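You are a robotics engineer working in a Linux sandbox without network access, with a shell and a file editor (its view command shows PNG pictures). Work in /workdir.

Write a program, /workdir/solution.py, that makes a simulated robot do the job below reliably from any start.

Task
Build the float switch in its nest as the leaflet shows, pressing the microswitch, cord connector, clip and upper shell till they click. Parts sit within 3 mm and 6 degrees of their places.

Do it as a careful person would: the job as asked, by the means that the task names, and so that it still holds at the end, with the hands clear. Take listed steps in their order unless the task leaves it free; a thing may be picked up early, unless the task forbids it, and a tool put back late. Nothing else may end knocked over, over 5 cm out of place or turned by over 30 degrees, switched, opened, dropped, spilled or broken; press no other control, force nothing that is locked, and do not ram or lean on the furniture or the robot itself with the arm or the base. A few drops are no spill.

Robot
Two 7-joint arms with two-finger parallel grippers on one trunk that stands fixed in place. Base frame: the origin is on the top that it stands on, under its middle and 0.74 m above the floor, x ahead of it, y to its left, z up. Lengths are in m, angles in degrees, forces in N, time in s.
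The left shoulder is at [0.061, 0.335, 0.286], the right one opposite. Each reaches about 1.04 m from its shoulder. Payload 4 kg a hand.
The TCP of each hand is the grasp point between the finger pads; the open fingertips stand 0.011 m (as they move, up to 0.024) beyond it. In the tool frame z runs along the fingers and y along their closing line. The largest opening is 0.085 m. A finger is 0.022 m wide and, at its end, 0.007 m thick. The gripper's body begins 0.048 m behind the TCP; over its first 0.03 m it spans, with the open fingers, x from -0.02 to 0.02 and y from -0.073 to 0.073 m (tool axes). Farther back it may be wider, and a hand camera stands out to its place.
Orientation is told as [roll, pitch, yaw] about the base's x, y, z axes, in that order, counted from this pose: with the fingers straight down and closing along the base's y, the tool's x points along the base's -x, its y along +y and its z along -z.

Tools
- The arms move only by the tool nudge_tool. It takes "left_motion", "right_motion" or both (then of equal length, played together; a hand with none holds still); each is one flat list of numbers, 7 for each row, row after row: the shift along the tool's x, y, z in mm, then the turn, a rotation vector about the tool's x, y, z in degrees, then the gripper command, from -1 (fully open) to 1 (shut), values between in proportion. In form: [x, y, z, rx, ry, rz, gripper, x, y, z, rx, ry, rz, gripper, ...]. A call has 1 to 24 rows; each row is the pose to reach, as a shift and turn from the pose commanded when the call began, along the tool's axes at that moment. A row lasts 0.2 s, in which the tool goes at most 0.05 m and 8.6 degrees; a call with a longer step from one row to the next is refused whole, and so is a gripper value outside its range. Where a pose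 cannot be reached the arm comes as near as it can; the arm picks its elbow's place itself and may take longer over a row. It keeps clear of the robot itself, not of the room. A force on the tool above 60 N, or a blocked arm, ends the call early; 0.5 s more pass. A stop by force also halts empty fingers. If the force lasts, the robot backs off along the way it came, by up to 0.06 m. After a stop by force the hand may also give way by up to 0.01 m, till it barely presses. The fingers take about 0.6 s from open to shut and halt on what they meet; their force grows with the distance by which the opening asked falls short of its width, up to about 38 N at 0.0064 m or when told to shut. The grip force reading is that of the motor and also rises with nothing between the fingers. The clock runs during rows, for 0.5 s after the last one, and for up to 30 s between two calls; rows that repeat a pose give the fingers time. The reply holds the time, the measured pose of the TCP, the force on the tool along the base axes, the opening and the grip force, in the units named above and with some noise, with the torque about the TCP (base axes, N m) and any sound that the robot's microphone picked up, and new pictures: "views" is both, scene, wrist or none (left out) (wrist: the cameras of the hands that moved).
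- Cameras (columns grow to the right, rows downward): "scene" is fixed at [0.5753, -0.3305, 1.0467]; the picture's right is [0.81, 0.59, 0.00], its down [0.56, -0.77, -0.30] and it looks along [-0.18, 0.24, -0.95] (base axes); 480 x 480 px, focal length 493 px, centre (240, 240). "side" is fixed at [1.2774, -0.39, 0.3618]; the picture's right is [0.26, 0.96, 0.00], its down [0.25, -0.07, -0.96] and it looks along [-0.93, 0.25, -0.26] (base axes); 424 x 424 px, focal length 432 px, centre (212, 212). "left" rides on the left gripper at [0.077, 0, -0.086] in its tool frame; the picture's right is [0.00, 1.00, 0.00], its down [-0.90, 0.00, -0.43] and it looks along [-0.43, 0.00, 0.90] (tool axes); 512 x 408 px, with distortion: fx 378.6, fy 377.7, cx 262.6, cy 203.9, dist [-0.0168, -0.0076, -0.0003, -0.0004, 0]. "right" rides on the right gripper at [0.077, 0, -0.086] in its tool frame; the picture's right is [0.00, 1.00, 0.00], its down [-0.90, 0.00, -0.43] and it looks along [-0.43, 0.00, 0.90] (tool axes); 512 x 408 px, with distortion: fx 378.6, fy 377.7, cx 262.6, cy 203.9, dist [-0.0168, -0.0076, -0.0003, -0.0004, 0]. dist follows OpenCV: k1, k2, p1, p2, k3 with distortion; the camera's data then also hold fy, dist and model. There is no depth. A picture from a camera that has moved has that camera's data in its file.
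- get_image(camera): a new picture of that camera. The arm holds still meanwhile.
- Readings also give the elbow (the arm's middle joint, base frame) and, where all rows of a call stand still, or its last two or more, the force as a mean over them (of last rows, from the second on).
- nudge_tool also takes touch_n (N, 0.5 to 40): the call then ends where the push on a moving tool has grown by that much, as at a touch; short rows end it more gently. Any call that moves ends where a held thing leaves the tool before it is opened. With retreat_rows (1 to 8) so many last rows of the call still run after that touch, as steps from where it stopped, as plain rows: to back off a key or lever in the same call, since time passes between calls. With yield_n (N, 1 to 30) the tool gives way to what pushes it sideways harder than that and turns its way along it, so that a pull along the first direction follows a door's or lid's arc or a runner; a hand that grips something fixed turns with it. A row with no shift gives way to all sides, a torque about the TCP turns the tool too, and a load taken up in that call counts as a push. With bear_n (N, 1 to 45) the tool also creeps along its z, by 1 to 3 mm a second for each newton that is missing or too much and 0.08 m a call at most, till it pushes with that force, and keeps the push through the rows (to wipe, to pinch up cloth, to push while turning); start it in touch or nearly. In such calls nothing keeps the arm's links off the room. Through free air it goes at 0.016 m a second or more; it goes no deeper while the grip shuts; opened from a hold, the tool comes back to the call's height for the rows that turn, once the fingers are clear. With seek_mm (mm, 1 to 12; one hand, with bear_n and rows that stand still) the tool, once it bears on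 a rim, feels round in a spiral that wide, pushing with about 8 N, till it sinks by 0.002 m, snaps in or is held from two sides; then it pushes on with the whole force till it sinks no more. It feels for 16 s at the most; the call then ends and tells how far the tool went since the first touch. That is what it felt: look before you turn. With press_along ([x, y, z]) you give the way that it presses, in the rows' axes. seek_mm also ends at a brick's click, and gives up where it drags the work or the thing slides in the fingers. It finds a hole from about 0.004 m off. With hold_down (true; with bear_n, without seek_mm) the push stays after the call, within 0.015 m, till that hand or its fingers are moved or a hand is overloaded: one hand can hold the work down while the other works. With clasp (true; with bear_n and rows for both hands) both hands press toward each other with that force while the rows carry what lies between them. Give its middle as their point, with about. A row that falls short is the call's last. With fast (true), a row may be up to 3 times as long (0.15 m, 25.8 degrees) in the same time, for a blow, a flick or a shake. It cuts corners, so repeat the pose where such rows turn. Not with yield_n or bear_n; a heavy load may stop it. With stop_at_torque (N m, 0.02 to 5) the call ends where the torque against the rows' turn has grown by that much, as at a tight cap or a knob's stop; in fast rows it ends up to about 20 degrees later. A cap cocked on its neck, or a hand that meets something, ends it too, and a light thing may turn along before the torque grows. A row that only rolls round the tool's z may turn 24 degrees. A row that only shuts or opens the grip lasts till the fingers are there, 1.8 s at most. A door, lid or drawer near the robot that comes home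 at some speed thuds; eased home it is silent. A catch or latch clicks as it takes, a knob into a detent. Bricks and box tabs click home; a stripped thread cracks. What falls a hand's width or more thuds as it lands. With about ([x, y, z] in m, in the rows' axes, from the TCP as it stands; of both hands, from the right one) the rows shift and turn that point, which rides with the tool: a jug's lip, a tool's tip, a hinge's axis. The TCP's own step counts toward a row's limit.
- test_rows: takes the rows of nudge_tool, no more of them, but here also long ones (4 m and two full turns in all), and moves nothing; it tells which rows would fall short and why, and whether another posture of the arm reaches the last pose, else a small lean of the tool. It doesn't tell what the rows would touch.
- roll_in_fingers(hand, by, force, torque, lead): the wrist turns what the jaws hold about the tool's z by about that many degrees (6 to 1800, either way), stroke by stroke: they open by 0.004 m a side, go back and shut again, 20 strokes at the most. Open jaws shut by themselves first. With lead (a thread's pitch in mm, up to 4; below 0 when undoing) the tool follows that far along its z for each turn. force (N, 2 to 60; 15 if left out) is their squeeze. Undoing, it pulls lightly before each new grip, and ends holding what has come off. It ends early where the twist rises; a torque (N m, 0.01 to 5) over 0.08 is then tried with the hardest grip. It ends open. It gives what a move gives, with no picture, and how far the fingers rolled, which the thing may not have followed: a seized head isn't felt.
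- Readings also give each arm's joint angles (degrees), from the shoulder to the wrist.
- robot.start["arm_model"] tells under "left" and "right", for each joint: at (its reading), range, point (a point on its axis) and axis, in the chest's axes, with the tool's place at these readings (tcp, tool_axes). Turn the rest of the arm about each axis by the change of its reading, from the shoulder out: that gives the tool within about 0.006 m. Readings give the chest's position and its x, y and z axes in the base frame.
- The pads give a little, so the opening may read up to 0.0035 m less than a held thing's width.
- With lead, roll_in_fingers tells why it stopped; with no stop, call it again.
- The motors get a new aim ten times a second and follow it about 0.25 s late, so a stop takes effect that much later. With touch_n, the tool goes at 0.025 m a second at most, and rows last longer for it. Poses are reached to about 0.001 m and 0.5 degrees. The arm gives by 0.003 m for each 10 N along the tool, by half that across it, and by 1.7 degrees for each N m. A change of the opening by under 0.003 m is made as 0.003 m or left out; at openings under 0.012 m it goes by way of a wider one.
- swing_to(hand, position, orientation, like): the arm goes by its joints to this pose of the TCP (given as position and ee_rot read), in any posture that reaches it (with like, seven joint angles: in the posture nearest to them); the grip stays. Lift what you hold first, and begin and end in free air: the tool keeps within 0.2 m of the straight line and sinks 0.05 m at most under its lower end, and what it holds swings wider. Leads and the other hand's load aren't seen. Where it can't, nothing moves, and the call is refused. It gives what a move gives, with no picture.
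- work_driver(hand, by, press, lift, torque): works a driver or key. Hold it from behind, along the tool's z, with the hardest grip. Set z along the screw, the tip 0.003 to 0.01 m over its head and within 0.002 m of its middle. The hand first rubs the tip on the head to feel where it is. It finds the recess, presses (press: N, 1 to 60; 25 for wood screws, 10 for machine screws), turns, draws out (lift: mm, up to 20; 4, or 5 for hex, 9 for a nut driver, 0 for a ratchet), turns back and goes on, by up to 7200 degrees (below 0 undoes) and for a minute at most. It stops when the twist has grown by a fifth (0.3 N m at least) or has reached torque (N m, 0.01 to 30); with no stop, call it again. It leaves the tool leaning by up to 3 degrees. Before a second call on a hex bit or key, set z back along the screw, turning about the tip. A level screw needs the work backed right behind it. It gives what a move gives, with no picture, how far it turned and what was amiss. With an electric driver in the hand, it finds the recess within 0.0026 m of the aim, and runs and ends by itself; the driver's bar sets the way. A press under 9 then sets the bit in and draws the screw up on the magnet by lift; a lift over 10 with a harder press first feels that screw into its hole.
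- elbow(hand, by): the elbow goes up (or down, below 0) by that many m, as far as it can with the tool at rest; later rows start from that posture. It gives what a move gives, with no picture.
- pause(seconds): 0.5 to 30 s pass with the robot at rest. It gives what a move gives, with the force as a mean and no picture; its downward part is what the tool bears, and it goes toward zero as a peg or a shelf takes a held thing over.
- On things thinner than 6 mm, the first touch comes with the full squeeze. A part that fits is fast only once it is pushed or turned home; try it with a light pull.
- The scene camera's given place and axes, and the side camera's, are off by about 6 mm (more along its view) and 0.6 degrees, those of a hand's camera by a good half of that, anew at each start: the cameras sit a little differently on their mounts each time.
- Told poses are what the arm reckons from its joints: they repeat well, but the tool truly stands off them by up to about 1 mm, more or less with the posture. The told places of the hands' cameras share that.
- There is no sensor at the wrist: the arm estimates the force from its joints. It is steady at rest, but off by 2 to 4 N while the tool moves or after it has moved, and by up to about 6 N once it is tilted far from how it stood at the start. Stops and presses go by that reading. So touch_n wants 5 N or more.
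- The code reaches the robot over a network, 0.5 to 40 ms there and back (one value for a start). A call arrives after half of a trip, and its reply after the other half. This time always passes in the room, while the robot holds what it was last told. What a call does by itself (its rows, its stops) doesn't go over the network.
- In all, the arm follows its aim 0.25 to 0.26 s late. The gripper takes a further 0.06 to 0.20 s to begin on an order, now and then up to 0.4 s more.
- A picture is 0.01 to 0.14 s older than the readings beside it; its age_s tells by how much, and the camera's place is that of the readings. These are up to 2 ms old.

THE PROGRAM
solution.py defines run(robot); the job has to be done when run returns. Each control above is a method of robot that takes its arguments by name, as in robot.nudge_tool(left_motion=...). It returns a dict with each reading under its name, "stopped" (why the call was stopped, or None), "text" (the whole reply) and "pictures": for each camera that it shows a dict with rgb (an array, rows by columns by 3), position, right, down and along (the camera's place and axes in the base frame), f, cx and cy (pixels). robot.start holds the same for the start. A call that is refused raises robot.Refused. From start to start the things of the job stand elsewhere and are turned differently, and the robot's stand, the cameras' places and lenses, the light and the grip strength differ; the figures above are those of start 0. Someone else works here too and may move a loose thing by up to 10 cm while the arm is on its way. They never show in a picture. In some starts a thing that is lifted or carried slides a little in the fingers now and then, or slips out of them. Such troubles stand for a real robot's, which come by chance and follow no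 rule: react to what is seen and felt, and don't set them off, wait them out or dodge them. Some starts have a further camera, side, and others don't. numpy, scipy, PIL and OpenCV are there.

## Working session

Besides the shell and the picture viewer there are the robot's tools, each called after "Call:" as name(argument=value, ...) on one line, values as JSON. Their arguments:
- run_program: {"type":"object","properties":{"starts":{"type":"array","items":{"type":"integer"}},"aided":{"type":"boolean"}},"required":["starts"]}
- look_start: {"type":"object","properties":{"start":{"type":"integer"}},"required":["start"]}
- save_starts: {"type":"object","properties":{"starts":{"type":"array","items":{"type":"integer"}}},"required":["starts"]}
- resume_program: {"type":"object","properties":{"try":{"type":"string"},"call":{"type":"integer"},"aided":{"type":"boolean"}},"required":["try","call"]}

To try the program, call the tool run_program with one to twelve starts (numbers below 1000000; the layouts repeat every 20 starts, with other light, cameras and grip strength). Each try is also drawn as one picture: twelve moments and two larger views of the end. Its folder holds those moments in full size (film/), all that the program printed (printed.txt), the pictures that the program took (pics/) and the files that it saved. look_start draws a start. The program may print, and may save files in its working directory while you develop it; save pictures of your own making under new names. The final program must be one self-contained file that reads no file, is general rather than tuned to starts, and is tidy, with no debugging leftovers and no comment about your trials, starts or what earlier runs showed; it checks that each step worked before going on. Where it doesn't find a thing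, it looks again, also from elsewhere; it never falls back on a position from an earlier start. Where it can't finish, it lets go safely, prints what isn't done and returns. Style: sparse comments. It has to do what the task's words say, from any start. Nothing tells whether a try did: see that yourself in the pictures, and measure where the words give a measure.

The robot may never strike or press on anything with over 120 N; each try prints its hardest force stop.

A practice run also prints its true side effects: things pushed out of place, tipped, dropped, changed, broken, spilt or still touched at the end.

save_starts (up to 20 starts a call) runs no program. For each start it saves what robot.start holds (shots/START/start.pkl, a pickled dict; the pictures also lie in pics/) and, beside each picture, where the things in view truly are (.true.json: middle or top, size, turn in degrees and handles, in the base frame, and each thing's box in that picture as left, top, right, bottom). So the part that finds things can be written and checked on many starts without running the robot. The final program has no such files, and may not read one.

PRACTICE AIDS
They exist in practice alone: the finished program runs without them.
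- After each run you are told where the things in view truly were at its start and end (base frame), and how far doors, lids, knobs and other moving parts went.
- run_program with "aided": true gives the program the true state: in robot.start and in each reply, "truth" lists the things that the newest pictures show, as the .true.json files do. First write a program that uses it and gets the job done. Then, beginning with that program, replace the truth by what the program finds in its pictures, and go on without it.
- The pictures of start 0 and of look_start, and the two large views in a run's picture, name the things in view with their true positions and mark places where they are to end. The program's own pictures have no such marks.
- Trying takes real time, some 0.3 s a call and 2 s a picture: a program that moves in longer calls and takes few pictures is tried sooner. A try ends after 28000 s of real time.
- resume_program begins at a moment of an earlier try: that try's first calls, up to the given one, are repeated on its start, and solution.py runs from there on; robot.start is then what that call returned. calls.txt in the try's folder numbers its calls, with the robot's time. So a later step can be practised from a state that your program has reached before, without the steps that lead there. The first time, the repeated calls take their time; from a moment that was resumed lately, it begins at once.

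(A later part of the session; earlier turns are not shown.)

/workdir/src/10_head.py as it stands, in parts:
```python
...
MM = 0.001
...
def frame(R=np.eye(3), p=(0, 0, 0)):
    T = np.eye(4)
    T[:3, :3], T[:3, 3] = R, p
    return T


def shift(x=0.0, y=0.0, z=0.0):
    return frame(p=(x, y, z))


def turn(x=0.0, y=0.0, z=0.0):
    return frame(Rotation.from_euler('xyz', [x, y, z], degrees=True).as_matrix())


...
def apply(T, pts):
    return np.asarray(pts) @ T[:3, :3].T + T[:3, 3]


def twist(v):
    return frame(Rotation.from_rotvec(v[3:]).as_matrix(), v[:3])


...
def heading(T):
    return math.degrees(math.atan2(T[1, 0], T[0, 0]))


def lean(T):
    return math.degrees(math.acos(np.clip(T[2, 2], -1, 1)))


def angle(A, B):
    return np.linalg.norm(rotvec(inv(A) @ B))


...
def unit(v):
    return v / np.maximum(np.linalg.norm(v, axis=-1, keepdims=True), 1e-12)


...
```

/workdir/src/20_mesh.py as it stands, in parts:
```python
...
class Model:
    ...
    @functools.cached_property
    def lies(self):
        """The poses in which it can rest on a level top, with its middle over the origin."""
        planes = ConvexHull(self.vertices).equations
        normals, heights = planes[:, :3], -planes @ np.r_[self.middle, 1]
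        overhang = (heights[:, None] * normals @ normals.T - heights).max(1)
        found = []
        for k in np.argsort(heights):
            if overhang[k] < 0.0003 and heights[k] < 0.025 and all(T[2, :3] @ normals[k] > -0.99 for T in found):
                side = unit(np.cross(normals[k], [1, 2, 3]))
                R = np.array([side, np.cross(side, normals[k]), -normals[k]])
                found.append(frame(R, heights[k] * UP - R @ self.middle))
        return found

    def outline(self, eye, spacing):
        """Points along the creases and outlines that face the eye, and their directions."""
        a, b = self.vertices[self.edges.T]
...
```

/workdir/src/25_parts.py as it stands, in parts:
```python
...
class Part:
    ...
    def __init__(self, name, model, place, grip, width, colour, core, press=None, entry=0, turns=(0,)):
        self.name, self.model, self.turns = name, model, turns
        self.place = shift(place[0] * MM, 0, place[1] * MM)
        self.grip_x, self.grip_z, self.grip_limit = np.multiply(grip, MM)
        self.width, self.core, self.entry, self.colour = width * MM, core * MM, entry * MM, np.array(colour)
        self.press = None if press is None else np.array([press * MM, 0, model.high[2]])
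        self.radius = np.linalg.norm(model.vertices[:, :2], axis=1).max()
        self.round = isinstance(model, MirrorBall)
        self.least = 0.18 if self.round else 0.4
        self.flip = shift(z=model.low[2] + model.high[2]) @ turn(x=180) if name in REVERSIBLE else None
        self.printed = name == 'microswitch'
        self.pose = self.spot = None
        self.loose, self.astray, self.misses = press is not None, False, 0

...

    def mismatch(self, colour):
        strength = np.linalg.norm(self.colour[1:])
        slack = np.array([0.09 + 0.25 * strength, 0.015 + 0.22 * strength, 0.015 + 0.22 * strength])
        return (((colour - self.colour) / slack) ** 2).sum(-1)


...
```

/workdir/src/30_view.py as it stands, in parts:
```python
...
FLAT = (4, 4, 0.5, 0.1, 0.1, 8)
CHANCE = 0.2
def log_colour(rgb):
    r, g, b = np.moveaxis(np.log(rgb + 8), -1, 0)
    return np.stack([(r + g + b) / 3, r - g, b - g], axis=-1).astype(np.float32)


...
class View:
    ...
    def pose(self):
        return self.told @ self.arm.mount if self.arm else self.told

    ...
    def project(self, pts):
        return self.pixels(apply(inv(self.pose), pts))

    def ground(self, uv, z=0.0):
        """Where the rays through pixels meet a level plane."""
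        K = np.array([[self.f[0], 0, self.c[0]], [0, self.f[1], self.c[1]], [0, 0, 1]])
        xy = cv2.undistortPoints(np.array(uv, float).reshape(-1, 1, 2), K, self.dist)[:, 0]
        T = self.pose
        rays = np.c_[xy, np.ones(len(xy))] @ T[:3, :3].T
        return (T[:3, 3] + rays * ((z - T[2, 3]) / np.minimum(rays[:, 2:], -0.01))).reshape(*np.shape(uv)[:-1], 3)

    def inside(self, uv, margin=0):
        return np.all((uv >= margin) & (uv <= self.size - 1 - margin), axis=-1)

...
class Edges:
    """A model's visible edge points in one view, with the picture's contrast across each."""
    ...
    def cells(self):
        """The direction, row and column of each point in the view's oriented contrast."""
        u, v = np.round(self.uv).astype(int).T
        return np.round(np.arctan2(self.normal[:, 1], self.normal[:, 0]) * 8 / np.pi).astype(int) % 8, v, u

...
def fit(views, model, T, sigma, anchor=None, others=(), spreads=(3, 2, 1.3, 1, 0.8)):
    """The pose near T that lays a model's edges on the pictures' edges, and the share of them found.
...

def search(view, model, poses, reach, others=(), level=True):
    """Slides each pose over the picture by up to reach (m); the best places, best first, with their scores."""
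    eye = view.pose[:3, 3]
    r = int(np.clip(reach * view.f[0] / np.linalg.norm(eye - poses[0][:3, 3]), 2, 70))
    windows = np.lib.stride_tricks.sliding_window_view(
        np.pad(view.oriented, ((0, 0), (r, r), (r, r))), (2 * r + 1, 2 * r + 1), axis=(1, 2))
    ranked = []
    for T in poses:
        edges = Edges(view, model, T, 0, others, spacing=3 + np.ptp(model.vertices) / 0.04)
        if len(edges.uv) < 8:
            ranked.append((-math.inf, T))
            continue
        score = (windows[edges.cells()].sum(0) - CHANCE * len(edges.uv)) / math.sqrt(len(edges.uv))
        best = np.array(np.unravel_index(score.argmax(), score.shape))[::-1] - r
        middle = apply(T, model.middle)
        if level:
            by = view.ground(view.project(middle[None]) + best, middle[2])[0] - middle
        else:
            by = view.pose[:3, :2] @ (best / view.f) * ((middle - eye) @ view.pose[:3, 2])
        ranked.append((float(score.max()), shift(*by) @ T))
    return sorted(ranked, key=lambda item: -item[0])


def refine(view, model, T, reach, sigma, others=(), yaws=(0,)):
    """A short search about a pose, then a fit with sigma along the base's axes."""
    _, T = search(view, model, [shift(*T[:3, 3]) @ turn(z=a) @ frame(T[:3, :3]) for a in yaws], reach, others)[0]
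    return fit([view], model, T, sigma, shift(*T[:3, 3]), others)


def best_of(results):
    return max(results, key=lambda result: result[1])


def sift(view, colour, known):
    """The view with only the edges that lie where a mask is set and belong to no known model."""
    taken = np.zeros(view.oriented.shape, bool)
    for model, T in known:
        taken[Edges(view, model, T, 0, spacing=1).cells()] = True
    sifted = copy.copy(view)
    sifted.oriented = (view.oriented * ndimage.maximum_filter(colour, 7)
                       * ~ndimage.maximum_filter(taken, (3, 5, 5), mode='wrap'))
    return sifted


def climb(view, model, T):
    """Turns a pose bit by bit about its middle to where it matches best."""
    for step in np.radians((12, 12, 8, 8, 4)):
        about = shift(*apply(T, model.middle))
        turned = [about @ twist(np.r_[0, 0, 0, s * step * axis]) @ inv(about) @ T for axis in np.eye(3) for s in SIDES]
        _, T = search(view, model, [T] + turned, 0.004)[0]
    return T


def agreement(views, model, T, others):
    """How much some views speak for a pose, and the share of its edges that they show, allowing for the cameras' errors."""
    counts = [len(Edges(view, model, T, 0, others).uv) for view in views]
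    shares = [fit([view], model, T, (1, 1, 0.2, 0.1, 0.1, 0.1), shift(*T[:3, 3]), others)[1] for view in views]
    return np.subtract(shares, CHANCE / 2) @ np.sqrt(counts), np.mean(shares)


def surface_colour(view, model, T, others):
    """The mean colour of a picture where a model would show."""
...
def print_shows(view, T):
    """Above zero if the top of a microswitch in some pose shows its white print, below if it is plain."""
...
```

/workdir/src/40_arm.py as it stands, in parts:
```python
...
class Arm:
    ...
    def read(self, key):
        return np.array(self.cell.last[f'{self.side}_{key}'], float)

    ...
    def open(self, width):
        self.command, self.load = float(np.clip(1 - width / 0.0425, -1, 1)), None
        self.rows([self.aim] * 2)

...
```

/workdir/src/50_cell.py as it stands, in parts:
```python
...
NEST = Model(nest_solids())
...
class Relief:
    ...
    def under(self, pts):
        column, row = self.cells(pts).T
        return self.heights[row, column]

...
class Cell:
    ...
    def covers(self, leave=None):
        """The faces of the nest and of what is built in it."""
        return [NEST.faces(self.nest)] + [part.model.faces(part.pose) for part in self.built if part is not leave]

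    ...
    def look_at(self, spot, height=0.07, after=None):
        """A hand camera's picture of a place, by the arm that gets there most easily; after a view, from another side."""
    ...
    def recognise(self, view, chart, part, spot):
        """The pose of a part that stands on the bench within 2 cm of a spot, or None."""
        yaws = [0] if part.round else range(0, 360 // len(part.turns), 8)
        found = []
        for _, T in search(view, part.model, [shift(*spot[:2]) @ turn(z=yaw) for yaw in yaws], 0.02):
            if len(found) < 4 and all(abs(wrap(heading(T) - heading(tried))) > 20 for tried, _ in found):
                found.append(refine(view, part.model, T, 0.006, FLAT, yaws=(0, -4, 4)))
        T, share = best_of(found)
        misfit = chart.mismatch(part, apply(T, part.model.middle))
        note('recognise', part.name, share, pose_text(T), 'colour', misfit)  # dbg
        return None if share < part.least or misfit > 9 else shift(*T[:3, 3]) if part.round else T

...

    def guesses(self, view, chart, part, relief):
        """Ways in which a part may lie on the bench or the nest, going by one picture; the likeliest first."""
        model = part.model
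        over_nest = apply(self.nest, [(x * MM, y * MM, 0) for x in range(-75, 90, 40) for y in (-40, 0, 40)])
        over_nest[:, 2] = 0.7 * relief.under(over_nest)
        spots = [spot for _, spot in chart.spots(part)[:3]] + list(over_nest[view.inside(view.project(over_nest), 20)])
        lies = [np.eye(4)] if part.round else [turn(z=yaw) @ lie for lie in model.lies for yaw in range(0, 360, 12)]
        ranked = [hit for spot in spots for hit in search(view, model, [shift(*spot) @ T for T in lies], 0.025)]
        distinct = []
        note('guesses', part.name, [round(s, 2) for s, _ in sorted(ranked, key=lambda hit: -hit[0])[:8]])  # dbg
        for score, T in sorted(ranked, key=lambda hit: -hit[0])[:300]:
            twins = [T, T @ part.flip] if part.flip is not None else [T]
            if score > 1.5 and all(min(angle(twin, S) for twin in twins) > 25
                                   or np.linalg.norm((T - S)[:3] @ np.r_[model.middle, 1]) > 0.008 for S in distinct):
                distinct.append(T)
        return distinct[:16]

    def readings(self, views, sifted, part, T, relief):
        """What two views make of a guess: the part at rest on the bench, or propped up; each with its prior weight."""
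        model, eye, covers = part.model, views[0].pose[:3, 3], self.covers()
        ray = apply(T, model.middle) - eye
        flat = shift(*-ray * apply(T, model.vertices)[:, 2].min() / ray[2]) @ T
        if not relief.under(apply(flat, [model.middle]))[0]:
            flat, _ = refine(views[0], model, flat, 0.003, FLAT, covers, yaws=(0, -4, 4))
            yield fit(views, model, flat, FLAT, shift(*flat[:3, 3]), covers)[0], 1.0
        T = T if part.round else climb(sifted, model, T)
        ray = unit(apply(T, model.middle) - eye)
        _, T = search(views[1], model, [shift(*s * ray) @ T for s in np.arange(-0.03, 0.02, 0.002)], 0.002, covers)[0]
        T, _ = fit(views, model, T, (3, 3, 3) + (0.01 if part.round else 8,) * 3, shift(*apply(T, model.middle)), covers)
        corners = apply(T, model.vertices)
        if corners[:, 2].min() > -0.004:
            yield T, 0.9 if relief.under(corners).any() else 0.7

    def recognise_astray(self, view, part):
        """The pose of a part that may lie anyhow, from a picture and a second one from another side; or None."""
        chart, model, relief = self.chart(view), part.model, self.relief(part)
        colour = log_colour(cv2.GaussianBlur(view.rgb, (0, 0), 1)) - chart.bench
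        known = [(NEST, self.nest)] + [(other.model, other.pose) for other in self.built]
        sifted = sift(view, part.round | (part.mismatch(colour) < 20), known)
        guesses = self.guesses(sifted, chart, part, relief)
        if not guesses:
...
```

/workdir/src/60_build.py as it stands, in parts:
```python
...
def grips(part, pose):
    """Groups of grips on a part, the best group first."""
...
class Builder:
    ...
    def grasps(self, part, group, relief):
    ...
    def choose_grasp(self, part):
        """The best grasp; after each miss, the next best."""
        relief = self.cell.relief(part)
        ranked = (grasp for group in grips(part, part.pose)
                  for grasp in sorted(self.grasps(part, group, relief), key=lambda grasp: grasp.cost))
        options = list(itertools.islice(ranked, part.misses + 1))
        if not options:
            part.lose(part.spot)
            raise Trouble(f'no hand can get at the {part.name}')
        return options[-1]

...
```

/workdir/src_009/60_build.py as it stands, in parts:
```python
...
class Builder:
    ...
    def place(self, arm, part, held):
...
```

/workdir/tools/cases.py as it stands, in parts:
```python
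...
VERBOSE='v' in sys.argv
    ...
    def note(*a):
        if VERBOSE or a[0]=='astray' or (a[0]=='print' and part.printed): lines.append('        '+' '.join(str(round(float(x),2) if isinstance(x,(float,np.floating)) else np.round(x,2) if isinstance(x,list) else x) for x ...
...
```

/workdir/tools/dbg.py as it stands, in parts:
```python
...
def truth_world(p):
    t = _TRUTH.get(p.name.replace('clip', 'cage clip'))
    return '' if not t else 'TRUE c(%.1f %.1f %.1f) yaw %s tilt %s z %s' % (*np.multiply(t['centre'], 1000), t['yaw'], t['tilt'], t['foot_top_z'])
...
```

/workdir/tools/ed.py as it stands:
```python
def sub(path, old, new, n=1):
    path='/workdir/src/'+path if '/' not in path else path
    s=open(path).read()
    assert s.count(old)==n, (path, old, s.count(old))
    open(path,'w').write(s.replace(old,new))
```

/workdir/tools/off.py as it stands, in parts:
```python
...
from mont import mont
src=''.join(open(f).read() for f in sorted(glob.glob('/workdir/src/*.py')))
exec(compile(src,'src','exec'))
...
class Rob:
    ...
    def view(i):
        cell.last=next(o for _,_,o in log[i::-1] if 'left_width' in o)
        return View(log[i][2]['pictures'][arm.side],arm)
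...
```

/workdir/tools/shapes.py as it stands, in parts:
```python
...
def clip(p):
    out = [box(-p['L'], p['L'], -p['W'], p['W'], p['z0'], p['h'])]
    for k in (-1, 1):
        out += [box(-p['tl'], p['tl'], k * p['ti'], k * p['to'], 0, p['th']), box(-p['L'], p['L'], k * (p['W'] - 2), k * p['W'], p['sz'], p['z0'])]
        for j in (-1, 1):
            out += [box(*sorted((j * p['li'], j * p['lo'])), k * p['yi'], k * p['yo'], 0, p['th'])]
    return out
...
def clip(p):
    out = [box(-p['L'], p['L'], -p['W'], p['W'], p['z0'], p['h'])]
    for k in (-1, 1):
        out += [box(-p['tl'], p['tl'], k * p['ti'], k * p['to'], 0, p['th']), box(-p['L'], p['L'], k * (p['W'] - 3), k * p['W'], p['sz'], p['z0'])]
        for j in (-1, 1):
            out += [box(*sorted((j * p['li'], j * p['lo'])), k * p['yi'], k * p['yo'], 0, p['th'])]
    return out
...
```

View /workdir/view/a.png

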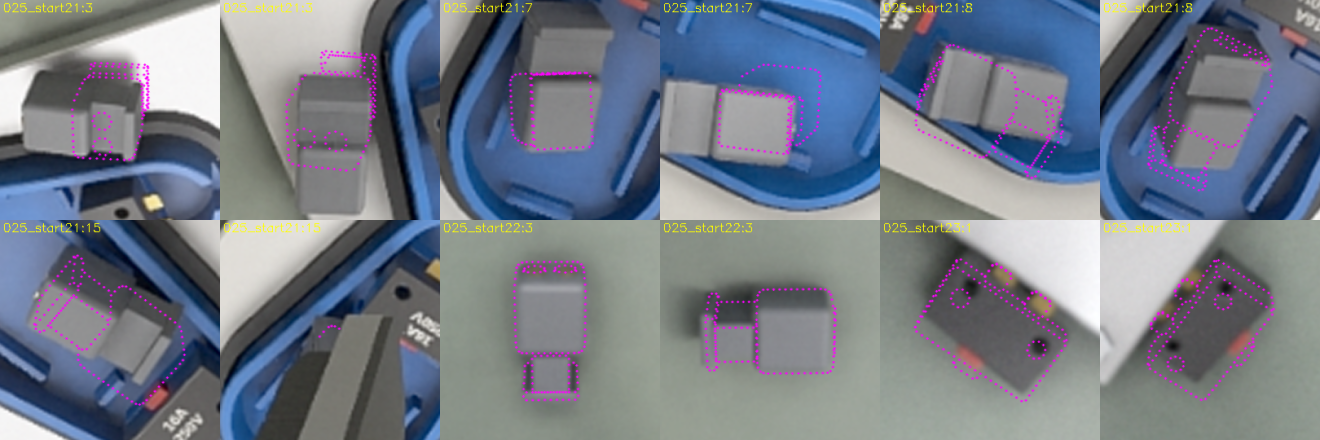

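```bash
cd /workdir && python3 - <<'EOF'
exec(open('/workdir/tools/ed.py').read())
s=open('src/30_view.py').read()
i,j=s.index('def search('),s.index('def refine(')
s=s[:i]+'''def matches(view, model, poses, reach, others=(), level=True):
    """Slides each pose over the picture by up to reach (m), level or square to the view; its best score and place."""
    eye = view.pose[:3, 3]
    r = int(np.clip(reach * view.f[0] / np.linalg.norm(eye - poses[0][:3, 3]), 2, 70))
    windows = np.lib.stride_tricks.sliding_window_view(
        np.pad(view.oriented, ((0, 0), (r, r), (r, r))), (2 * r + 1, 2 * r + 1), axis=(1, 2))
    for T in poses:
        edges = Edges(view, model, T, 0, others, spacing=3 + np.ptp(model.vertices) / 0.04)
        if len(edges.uv) < 8:
            yield -math.inf, T
            continue
        score = (windows[edges.cells()].sum(0) - CHANCE * len(edges.uv)) / math.sqrt(len(edges.uv))
        best = np.array(np.unravel_index(score.argmax(), score.shape))[::-1] - r
        middle = apply(T, model.middle)
        if level:
            by = view.ground(view.project(middle[None]) + best, middle[2])[0] - middle
        else:
            by = view.pose[:3, :2] @ (best / view.f) * ((middle - eye) @ view.pose[:3, 2])
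        yield float(score.max()), shift(*by) @ T


def ranked(hits):
    return sorted(hits, key=lambda hit: -hit[0])


def search(*arguments, **options):
    """The pose that matches best."""
    return ranked(matches(*arguments, **options))[0][1]


'''+s[j:]
i,j=s.index('def climb('),s.index('def agreement(')
s=s[:i]+'''def stereo(views, model, poses, reach):
    """Each pose moved to where two views agree on it, with its score."""
    eyes = np.array([view.pose[:3, 3] for view in views])
    for (first, A), (second, B) in zip(*(matches(view, model, poses, reach, level=False) for view in views)):
        rays = unit([apply(A, model.middle), apply(B, model.middle)] - eyes)
        a, b = eyes + np.linalg.lstsq(rays.T * [1, -1], eyes[1] - eyes[0], rcond=None)[0][:, None] * rays
        yield first + second - max(0, np.linalg.norm(a - b) / MM - 2) / 2, shift(*(a + b) / 2 - apply(A, model.middle)) @ A


def tumble(views, part, middle):
    """Poses of a part with its middle near a point, turned anyhow, that two views agree on; the best first."""
    model, rng = part.model, np.random.default_rng(0)
    turns = [T[:3, :3] for T in part.lies()] + list(Rotation.random(1500 * part.small, rng).as_matrix())
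    hits = ranked(stereo(views, model, [frame(R, middle - R @ model.middle) for R in turns], 0.016))
    for spread in np.radians([] if part.round else [9, 6, 3]):
        parents = part.distinct(hits, 12, 15)
        poses = [T @ shift(*model.middle) @ twist(np.r_[0, 0, 0, rng.normal(0, spread, 3)]) @ shift(*-model.middle)
                 for T in parents for _ in range(25)]
        hits = ranked(stereo(views, model, parents + poses, 0.005))
    return part.distinct(hits, 6, 15)


'''+s[j:]
open('src/30_view.py','w').write(s)
import re,glob
for f in glob.glob('src/*.py'):
    s=open(f).read()
    t=re.sub(r'_, (T|guess) = search\((.*)\)\[0\]\n',r'\1 = search(\2)\n',s)
    t=t.replace("for _, T in search(view, part.model, [shift(*spot[:2]) @ turn(z=yaw) for yaw in yaws], 0.02):","for _, T in ranked(matches(view, part.model, [shift(*spot[:2]) @ turn(z=yaw) for yaw in yaws], 0.02)):")
    open(f,'w').write(t)
sub('60_build.py','''        ranked = (grasp for group in grips(part, part.pose)
                  for grasp in sorted(self.grasps(part, group, relief), key=lambda grasp: grasp.cost))
        options = list(itertools.islice(ranked, part.misses + 1))''','''        grasps = (grasp for group in grips(part, part.pose)
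                  for grasp in sorted(self.grasps(part, group, relief), key=lambda grasp: grasp.cost))
        options = list(itertools.islice(grasps, part.misses + 1))''')
sub('25_parts.py','''        self.printed = name == 'microswitch'
''','''        self.printed, self.small = name == 'microswitch', self.radius < 0.035 and not self.round
''')
sub('25_parts.py','''    def mismatch(self, colour):''','''    def lies(self):
        """All the ways in which it can rest on the bench, with its middle over the origin."""
        return [np.eye(4)] if self.round else [turn(z=yaw) @ T for T in self.model.lies for yaw in range(0, 360, 12)]

    def distinct(self, hits, most, apart):
        """The poses of the first hits that differ from each other by some degrees or stand elsewhere."""
        kept, middle = [], np.r_[self.model.middle, 1]
        for _, T in hits[:400]:
            twins = [T] if self.flip is None else [T, T @ self.flip]
            if len(kept) < most and all(min(angle(twin, S) for twin in twins) > apart
                                        or np.linalg.norm((T - S) @ middle) > 0.008 for S in kept):
                kept.append(T)
        return kept

    def mismatch(self, colour):''')
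s=open('src/50_cell.py').read()
s=s[:s.index('    def guesses')]+'''    def guesses(self, view, chart, part, relief):
        """Ways in which a part may lie on the bench or the nest, going by one picture; the likeliest first."""
        over_nest = apply(self.nest, [(x * MM, y * MM, 0) for x in range(-75, 90, 40) for y in (-40, 0, 40)])
        over_nest[:, 2] = 0.7 * relief.under(over_nest)
        spots = [spot for _, spot in chart.spots(part)[:3]] + list(over_nest[view.inside(view.project(over_nest), 20)])
        hits = [hit for spot in spots for hit in matches(view, part.model, [shift(*spot) @ T for T in part.lies()], 0.025)]
        note('guesses', part.name, [round(s, 2) for s, _ in ranked(hits)[:8]])  # dbg
        return part.distinct(ranked(hit for hit in hits if hit[0] > 1.5), 16, 25)

    def judge(self, views, bench, part, T, trust):
        """A pose with its score and with the share of its edges that two views show, each times the trust in it."""
        middle = apply(T, part.model.middle)
        score, share = agreement(views, part.model, T, self.covers())
        misfit = part.mismatch(surface_colour(views[0], part.model, T, self.covers()) - bench)
        if any(other is not part and other.spot is not None and np.linalg.norm((middle - other.spot)[:2]) < other.radius + 0.004
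               for other in self.parts):
            trust *= 0.7
        note('   judge', 'score', score, 'share', share, 'colour', misfit, trust, (middle / MM).round(1), 'yaw', heading(T), 'lean', lean(T)) if VERBOSE else 0  # dbg
        trust *= misfit < 25 and apply(T, part.model.vertices)[:, 2].min() > -0.004
        return T, score * trust, share * trust

    def recognise_astray(self, view, part):
        """The pose of a part that may lie anyhow, from a picture and a second one from another side; or None."""
        chart, model, relief = self.chart(view), part.model, self.relief(part)
        known = [(NEST, self.nest)] + [(other.model, other.pose) for other in self.built]
        sifted = [sift(view, part, chart.bench, known)]
        guesses = self.guesses(sifted[0], chart, part, relief)
        if not guesses:
            return None
        views, found = [view, self.look_at(apply(guesses[0], model.middle), 0.1, after=view)], [(None, 0, 0)]
        for T in guesses:
            ray = apply(T, model.middle) - view.pose[:3, 3]
            T = shift(*-ray * apply(T, model.vertices)[:, 2].min() / ray[2]) @ T
            if not relief.under(apply(T, [model.middle]))[0]:
                T, _ = refine(view, model, T, 0.003, FLAT, self.covers(), yaws=(0, -4, 4))
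                T, _ = fit(views, model, T, FLAT, shift(*T[:3, 3]), self.covers())
                found.append(self.judge(views, chart.bench, part, T, 1.0))
        sifted.append(sift(views[1], part, chart.bench, known))
        tried = []
        for middle in (apply(T, model.middle) for T in guesses):
            if best_of(found)[2] < 0.5 and len(tried) < 2 and all(np.linalg.norm(middle - p) > 0.02 for p in tried):
                tried.append(middle)
                for T in tumble(sifted, part, middle):
                    T, _ = fit(views, model, T, (2, 2, 2) + (0.01 if part.round else 5,) * 3,
                               shift(*apply(T, model.middle)), self.covers())
                    propped = relief.under(apply(T, model.vertices)).any()
                    found.append(self.judge(views, chart.bench, part, T, 0.9 if propped else 0.7))
        T, score, share = best_of(found)
        note('astray', part.name, 'score', score, 'share', share, *([] if T is None else [(apply(T, model.middle) / MM).round(1), 'yaw', heading(T), 'lean', lean(T)]), truth_world(part))  # dbg
        if share < 0.9 * part.least:
            return None
        if part.flip is None:
            return shift(*T[:3, 3]) if part.round else T
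        note('print', [print_shows(v, S) for S in (T, T @ part.flip) for v in views])  # dbg
        return max((T, T @ part.flip), key=lambda S: 0.02 * S[2, 2] + part.printed * sum(print_shows(v, S) for v in views))
'''
open('src/50_cell.py','w').write(s)
sub('30_view.py','''def sift(view, colour, known):
    """The view with only the edges that lie where a mask is set and belong to no known model."""
''','''def sift(view, part, bench, known):
    """The view with only the edges that lie near a part's colour and belong to no known model."""
    colour = part.round | (part.mismatch(log_colour(cv2.GaussianBlur(view.rgb, (0, 0), 1)) - bench) < 25)
''')
EOF
grep -n "search(" src/*.py | cut -c1-150; export OMP_NUM_THREADS=1 OPENBLAS_NUM_THREADS=1; python3 tools/cases.py 025_start21:3,7,8,15,19,23 pic | cut -c1-200
```

```text
src/30_view.py:199:def search(*arguments, **options):
src/30_view.py:206:    T = search(view, model, [shift(*T[:3, 3]) @ turn(z=a) @ frame(T[:3, :3]) for a in yaws], reach, others)
src/40_arm.py:146:            T = search(view, pads, [view.tool @ shift(z=z * MM) for z in range(-12, 13, 4)], 0.014, level=False)
src/50_cell.py:203:            T = search(view, NEST, [self.nest @ turn(z=way + a) for a in range(-6, 7, 2)], 0.03)
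src/60_build.py:29:        guess = search(view, model, swung, 0.008, others, level=False)multiprocessing.pool.RemoteTraceback: 
"""
Traceback (most recent call last):
  File "/workdir/tools/cases.py", line 17, in one
    ims=[draw(v,[(part.model,T if T is not None else shift(*t['centre']))],half=45,scale=3) if vis or T is not None else np.zeros((9,9,3),np.uint8) for v in (v1,v2)] if 'pic' in sys.argv else []
         ~~~~^^^^^^^^^^^^^^^^^^^^^^^^^^^^^^^^^^^^^^^^^^^^^^^^^^^^^^^^^^^^^^^^^^^^^^^^^^^^^^
  File "<string>", line 5, in draw
ValueError: zero-size array to reduction operation minimum which has no identity
"""

The above exception was the direct cause of the following exception:

Traceback (most recent call last):
  File "/workdir/tools/cases.py", line 27, in <module>
    with mp.Pool(os.cpu_count()) as p: R=p.map(one,jobs,1)
                                         ~~~~~^^^^^^^^^^^^
ValueError: zero-size array to reduction operation minimum which has no identity
```

View /workdir/view/a.png

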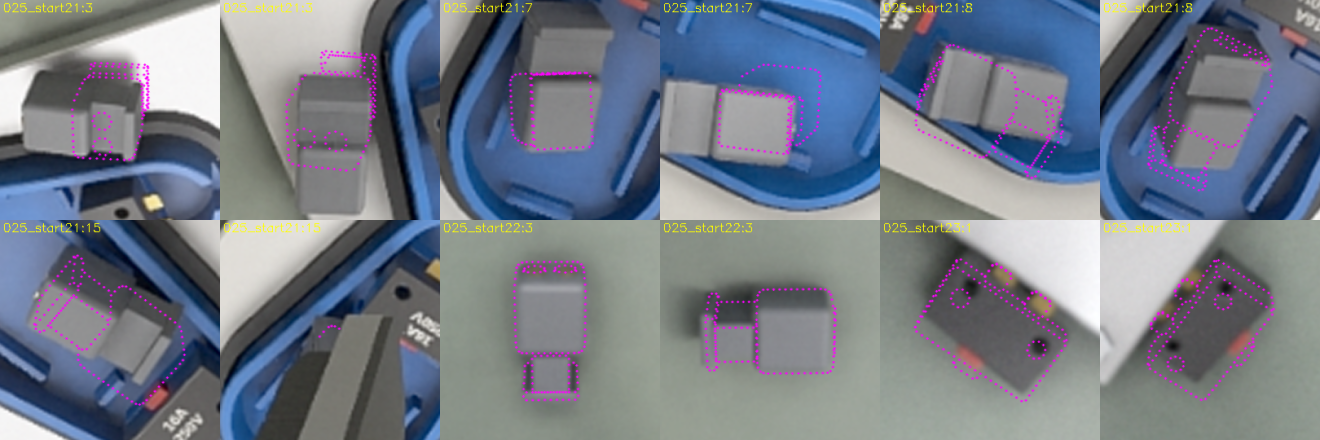

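```bash
cd /workdir; ls; ls src tools runs | head -100; wc -l src/*.py; cat src/10_head.py src/25_parts.py
```

```text
pics
runs
shots
solution.py
src
src_009
src_014
src_020
src_022
start0
tools
view
runs:
002_start0
003_start0
004_start0
005_start0
006_start9
007_start9
008_start0
009_start0
010_start0
011_start0
012_start0
013_start0
014_start1
014_start2
014_start3
014_start4
014_start5
014_start6
015_start2
016_start2
017_start2
018_start2
019_start2
020_start5
020_start7
020_start8
020_start9
021_start10
021_start11
021_start12
021_start13
021_start15
021_start17
022_start11
022_start14
022_start17
022_start18
022_start19
022_start20
023_start14
024_start20
025_start21
025_start22
025_start23
025_start24

src:
10_head.py
20_mesh.py
25_parts.py
30_view.py
35_chart.py
40_arm.py
50_cell.py
60_build.py

tools:
base.py
build.py
bundle.py
cases.py
cellstub.py
collect.py
crop.py
dbg.py
drift.py
drift2.py
ed.py
fingerfit.py
fit.pkl
fit2.pkl
kin.py
lib.py
mont.py
nests.pkl
off.py
pfit.py
refit.py
rep.py
replay.py
shapes.py
show.py
stat_built.py
t_chart.py
t_leaf.py
t_leaf2.py
t_low.py
t_upper.py
tl.py
x1.py
x_drop.py
x_press.py
x_side.py
   84 src/10_head.py
  139 src/20_mesh.py
  159 src/25_parts.py
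  273 src/30_view.py
   95 src/35_chart.py
  336 src/40_arm.py
  356 src/50_cell.py
  369 src/60_build.py
 1811 total
"""Builds the float switch in its nest, in the leaflet's order.

Parts are found by colour, measured by fitting edge models to the hand cameras'
pictures, measured again in the fingers, set in and, where they snap, pressed
till the microphone reports the click.
"""
import collections
import copy
import functools
import itertools
import math

import cv2
import numpy as np
from scipy import ndimage
from scipy.spatial import ConvexHull
from scipy.spatial.transform import Rotation

MM = 0.001
UP = np.array([0.0, 0.0, 1.0])


class Trouble(Exception):
    """A step went wrong in a way that another attempt may mend."""


# ---------------------------------------------------------------- geometry

def frame(R=np.eye(3), p=(0, 0, 0)):
    T = np.eye(4)
    T[:3, :3], T[:3, 3] = R, p
    return T


def shift(x=0.0, y=0.0, z=0.0):
    return frame(p=(x, y, z))


def turn(x=0.0, y=0.0, z=0.0):
    return frame(Rotation.from_euler('xyz', [x, y, z], degrees=True).as_matrix())


def inv(T):
    return frame(T[:3, :3].T, -T[:3, :3].T @ T[:3, 3])


def apply(T, pts):
    return np.asarray(pts) @ T[:3, :3].T + T[:3, 3]


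def twist(v):
    return frame(Rotation.from_rotvec(v[3:]).as_matrix(), v[:3])


def rotvec(T):
    return Rotation.from_matrix(T[:3, :3]).as_rotvec(degrees=True)


def heading(T):
    return math.degrees(math.atan2(T[1, 0], T[0, 0]))


def lean(T):
    return math.degrees(math.acos(np.clip(T[2, 2], -1, 1)))


def angle(A, B):
    return np.linalg.norm(rotvec(inv(A) @ B))


def upright(T, z=0.0):
    return shift(T[0, 3], T[1, 3], z) @ turn(z=heading(T))


def wrap(a):
    return (a + 180) % 360 - 180


def unit(v):
    return v / np.maximum(np.linalg.norm(v, axis=-1, keepdims=True), 1e-12)


DOWN = frame(np.diag([-1.0, 1.0, -1.0]))

# ---------------------------------------------------------------- the job's things (mm)
# Each stands on z = 0 with +x toward the cord's end of the float.

SHELL = (-24.85, 26.35, 32.95, 17.9)
SIDES = (-1, 1)
REVERSIBLE = ('microswitch', 'cord connector', 'striker')


def nest_solids():
    return [box(-79.6, 89.6, -49.7, 49.7, 0.2, 7.2), box(58, 70.7, -7.7, 7.7, 7.8, 13.5),
            wall(SHELL, [(0.7, 7.8), (6.15, 7.8), (6.15, 12.7), (2.15, 12.7), (0.7, 10.8)])]


def lower_shell_solids():
    solids = [wall(SHELL, [(-3, 0), (0, 0), (0, 13.8), (-3, 13.8)], notch=5),
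              loft([level(egg(SHELL, -0.5), 0.1), level(egg(SHELL, -0.5), 3.9)]),
              box(15.2, 31, -12.85, 12.85, 3.9, 9.9), box(-44.4, -41.3, -8, 8, 3.9, 8.9)]
    for s in SIDES:
        solids += [box(-32.9, -6.9, s * 14, s * 17, 3.9, 8.9), box(5.7, 8.6, s * 5, s * 13, 3.9, 8.9),
                   loft([level(circle(26, s * 9.5, r, 12), z) for r, z in ((1.35, 9.9), (1.35, 15.3), (0.5, 17))])]
    return solids


def switch_solids():
    solids = [box(-7.85, 7.85, -13.85, 13.85, 0, 10.3), box(-10.4, -7.85, -2.9, 2.9, 2.7, 7.4)]
    for s in SIDES:
        solids += [box(7.85, 12, s * 2.7, s * 7.3, 4, 4.8),
                   loft([level(circle(3, s * 9.45, 1.95, 10), z) for z in (-0.02, 10.32)])]
    return solids


def connector_solids():
    sockets = [loft([np.insert(circle(s * 3.5, 8, 2.5, 10), 0, x, axis=1) for x in (14.5, 15.45)]) for s in SIDES]
    return [rounded_box(-2.55, 15, -7.9, 7.9, 0, 16, 1.8), box(-11.85, -2.6, -4.2, 4.2, 0, 16),
            box(-13.9, -11.85, -6.35, 6.35, 0, 16)] + sockets


def cage_solids():
    def flared(outline):
        return loft([level(outline(flare), z) for flare, z in ((0, 2.3), (0, 14.3), (1.1, 16))])
    solids = [box(-23, 23, -13.5, 13.5, 0, 2.3), flared(lambda f: oblong(-23, -19.5 - f, -11.1, 11.1))]
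    for s in SIDES:
        solids += [flared(lambda f: oblong(-23, 23, *sorted((s * (10 + f), s * 13.5)))),
                   flared(lambda f: oblong(19.4, 23, *sorted((s * (3.6 + f), s * 10))))]
    return solids


def striker_solids():
    return [box(-7.35, -2.55, -9.1, 9.1, 0.2, 19.7), box(-2.55, 7.8, -2.95, 2.95, 0.2, 19.7)]


def clip_solids():
    solids = [box(-22.9, 22.9, -13.35, 13.35, 13.1, 15.6)]
    for s in SIDES:
        solids += [box(-12, 12, s * 13.9, s * 16.7, 0, 16), box(-22.9, 22.9, s * 10.4, s * 13.35, 4.5, 13.1),
                   box(23.35, 26, s * 4.4, s * 10, 0, 16), box(-26, -23.35, s * 4.4, s * 10, 0, 16)]
    return solids


def upper_shell_solids():
    shape = (-24.9, 28.95, 32.8, 20.4)
    dome = [level(egg(shape, 7.8 * (math.cos(a) - 1)), 20 + 8.7 * math.sin(a)) for a in np.radians(range(0, 91, 15))]
    rim = [(-5.4, 4.2), (-1.4, 4.2), (-1.4, 0), (0, 0), (0, 13), (-5.4, 13)]
    return [wall(shape, rim, notch=4.9), loft([level(egg(shape), 13)] + dome)]


class Part:
    """A part: how it looks, how it is held and where it belongs.

    place is its x and z in the lower shell, grip the x of the fingertips and their usual and greatest height,
    colour its mean over a disc of radius core, press the x at which a part that snaps is pushed home,
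    entry how far along x from its place it has the most room on the way down.
    """

    def __init__(self, name, model, place, grip, width, colour, core, press=None, entry=0, turns=(0,)):
        self.name, self.model, self.turns = name, model, turns
        self.place = shift(place[0] * MM, 0, place[1] * MM)
        self.grip_x, self.grip_z, self.grip_limit = np.multiply(grip, MM)
        self.width, self.core, self.entry, self.colour = width * MM, core * MM, entry * MM, np.array(colour)
        self.press = None if press is None else np.array([press * MM, 0, model.high[2]])
        self.radius = np.linalg.norm(model.vertices[:, :2], axis=1).max()
        self.round = isinstance(model, MirrorBall)
        self.least = 0.18 if self.round else 0.4
        self.flip = shift(z=model.low[2] + model.high[2]) @ turn(x=180) if name in REVERSIBLE else None
        self.printed, self.small = name == 'microswitch', self.radius < 0.035 and not self.round
        self.pose = self.spot = None
        self.loose, self.astray, self.misses = press is not None, False, 0

    def lose(self, spot):
        """From now on the part may lie anyhow, somewhere near a spot."""
        self.pose, self.spot, self.astray = None, spot * [1, 1, 0], True

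    def lies(self):
        """All the ways in which it can rest on the bench, with its middle over the origin."""
        return [np.eye(4)] if self.round else [turn(z=yaw) @ T for T in self.model.lies for yaw in range(0, 360, 12)]

    def distinct(self, hits, most, apart):
        """The poses of the first hits that differ from each other by some degrees or stand elsewhere."""
        kept, middle = [], np.r_[self.model.middle, 1]
        for _, T in hits[:400]:
            twins = [T] if self.flip is None else [T, T @ self.flip]
            if len(kept) < most and all(min(angle(twin, S) for twin in twins) > apart
                                        or np.linalg.norm((T - S) @ middle) > 0.008 for S in kept):
                kept.append(T)
        return kept

    def mismatch(self, colour):
        strength = np.linalg.norm(self.colour[1:])
        slack = np.array([0.09 + 0.25 * strength, 0.015 + 0.22 * strength, 0.015 + 0.22 * strength])
        return (((colour - self.colour) / slack) ** 2).sum(-1)


def leaflet_parts():
    """The parts in the leaflet's order."""
    return [
        Part('lower shell', Model(lower_shell_solids()), (0, 0), (-24, 6.5, 10), 52, (-0.3, -0.5, 0.66), 17),
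        Part('microswitch', Model(switch_solids()), (23, 10), (0, 5, 6.5), 28, (-0.42, 0.11, 0.07), 9, press=1),
        Part('cord connector', Model(connector_solids()), (56.3, 6), (8.5, 4, 11), 16, (-0.18, 0.05, 0.12), 7, press=-6, entry=-0.8),
        Part('ball cage', Model(cage_solids()), (-17.8, 4.2), (0, 10.8, 12), 27, (0.2, 0.08, 0.04), 14),
        Part('striker', Model(striker_solids()), (3.8, 6.6), (-5, 14.5, 15.5), 18, (-0.25, -0.6, -0.32), 5, entry=-1.3),
        Part('steel ball', MirrorBall(9.5), (-21, 6.6), (0, 7, 8.3), 19, (0.25, 0.07, 0.08), 5, turns=range(0, 180, 20)),
        Part('clip', Model(clip_solids()), (-17.8, 16), (0, 5, 11), 33, (0.1, 0.27, -1.15), 12, press=0, turns=(0, 180)),
        Part('upper shell', Model(upper_shell_solids(), seam=13), (0, 9.5), (-24, 6, 15), 57, (-0.05, 1.0, 0.03), 17, press=0)]


# ---------------------------------------------------------------- the gripper (mm, tool frame)

CAMERA = shift(0.0768, 0, -0.0861) @ turn(y=-25.49) @ turn(z=90)


def tip_reach(width):
    """How far the fingertips stand beyond the TCP at an opening (m)."""
    return math.sqrt(0.05715 ** 2 - (width / 2 - 0.0056) ** 2) - 0.03255


def pad_model(width):
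    half, tip = width / 2 / MM, tip_reach(width) / MM
    a = np.radians(range(0, 91, 30))
    side = np.vstack([[(11, tip - 37.5)], np.c_[6 + 5 * np.cos(a), tip - 5 + 5 * np.sin(a)]])
    outline = np.vstack([side, side[::-1] * [-1, 1]])
    return Model([loft([np.insert(outline, 1, y, axis=1) for y in sorted((s * (half + y0), s * (half + y1)))[::-1]])
                  for s in SIDES for y0, y1 in ((0, 1.55), (1.55, 6.6))])


def finger_model(width):
    """Blocks that cover the fingers, to tell what they hide."""
    half, tip = width / 2 / MM, tip_reach(width) / MM
    return Model([box(-x, x, s * half, s * (half + y), tip - z0, tip - z1) for s in SIDES
                  for x, y, z0, z1 in ((11, 6.6, 38, 0), (8, 15, 45, 6), (14, 42, 75, 39))])


def finger_points(width):
    """Points on the leading faces of the fingers."""
    half, tip = width / 2, tip_reach(width)
    return np.array([(x * MM, s * (half + y * MM), tip - z * MM) for s in SIDES
                     for xs, ys, z in ((11, (0, 6.6), 0), (8, (11, 15), 7), (14, (20, 31, 42), 39))
                     for x in np.linspace(-xs, xs, 5) for y in ys])
```

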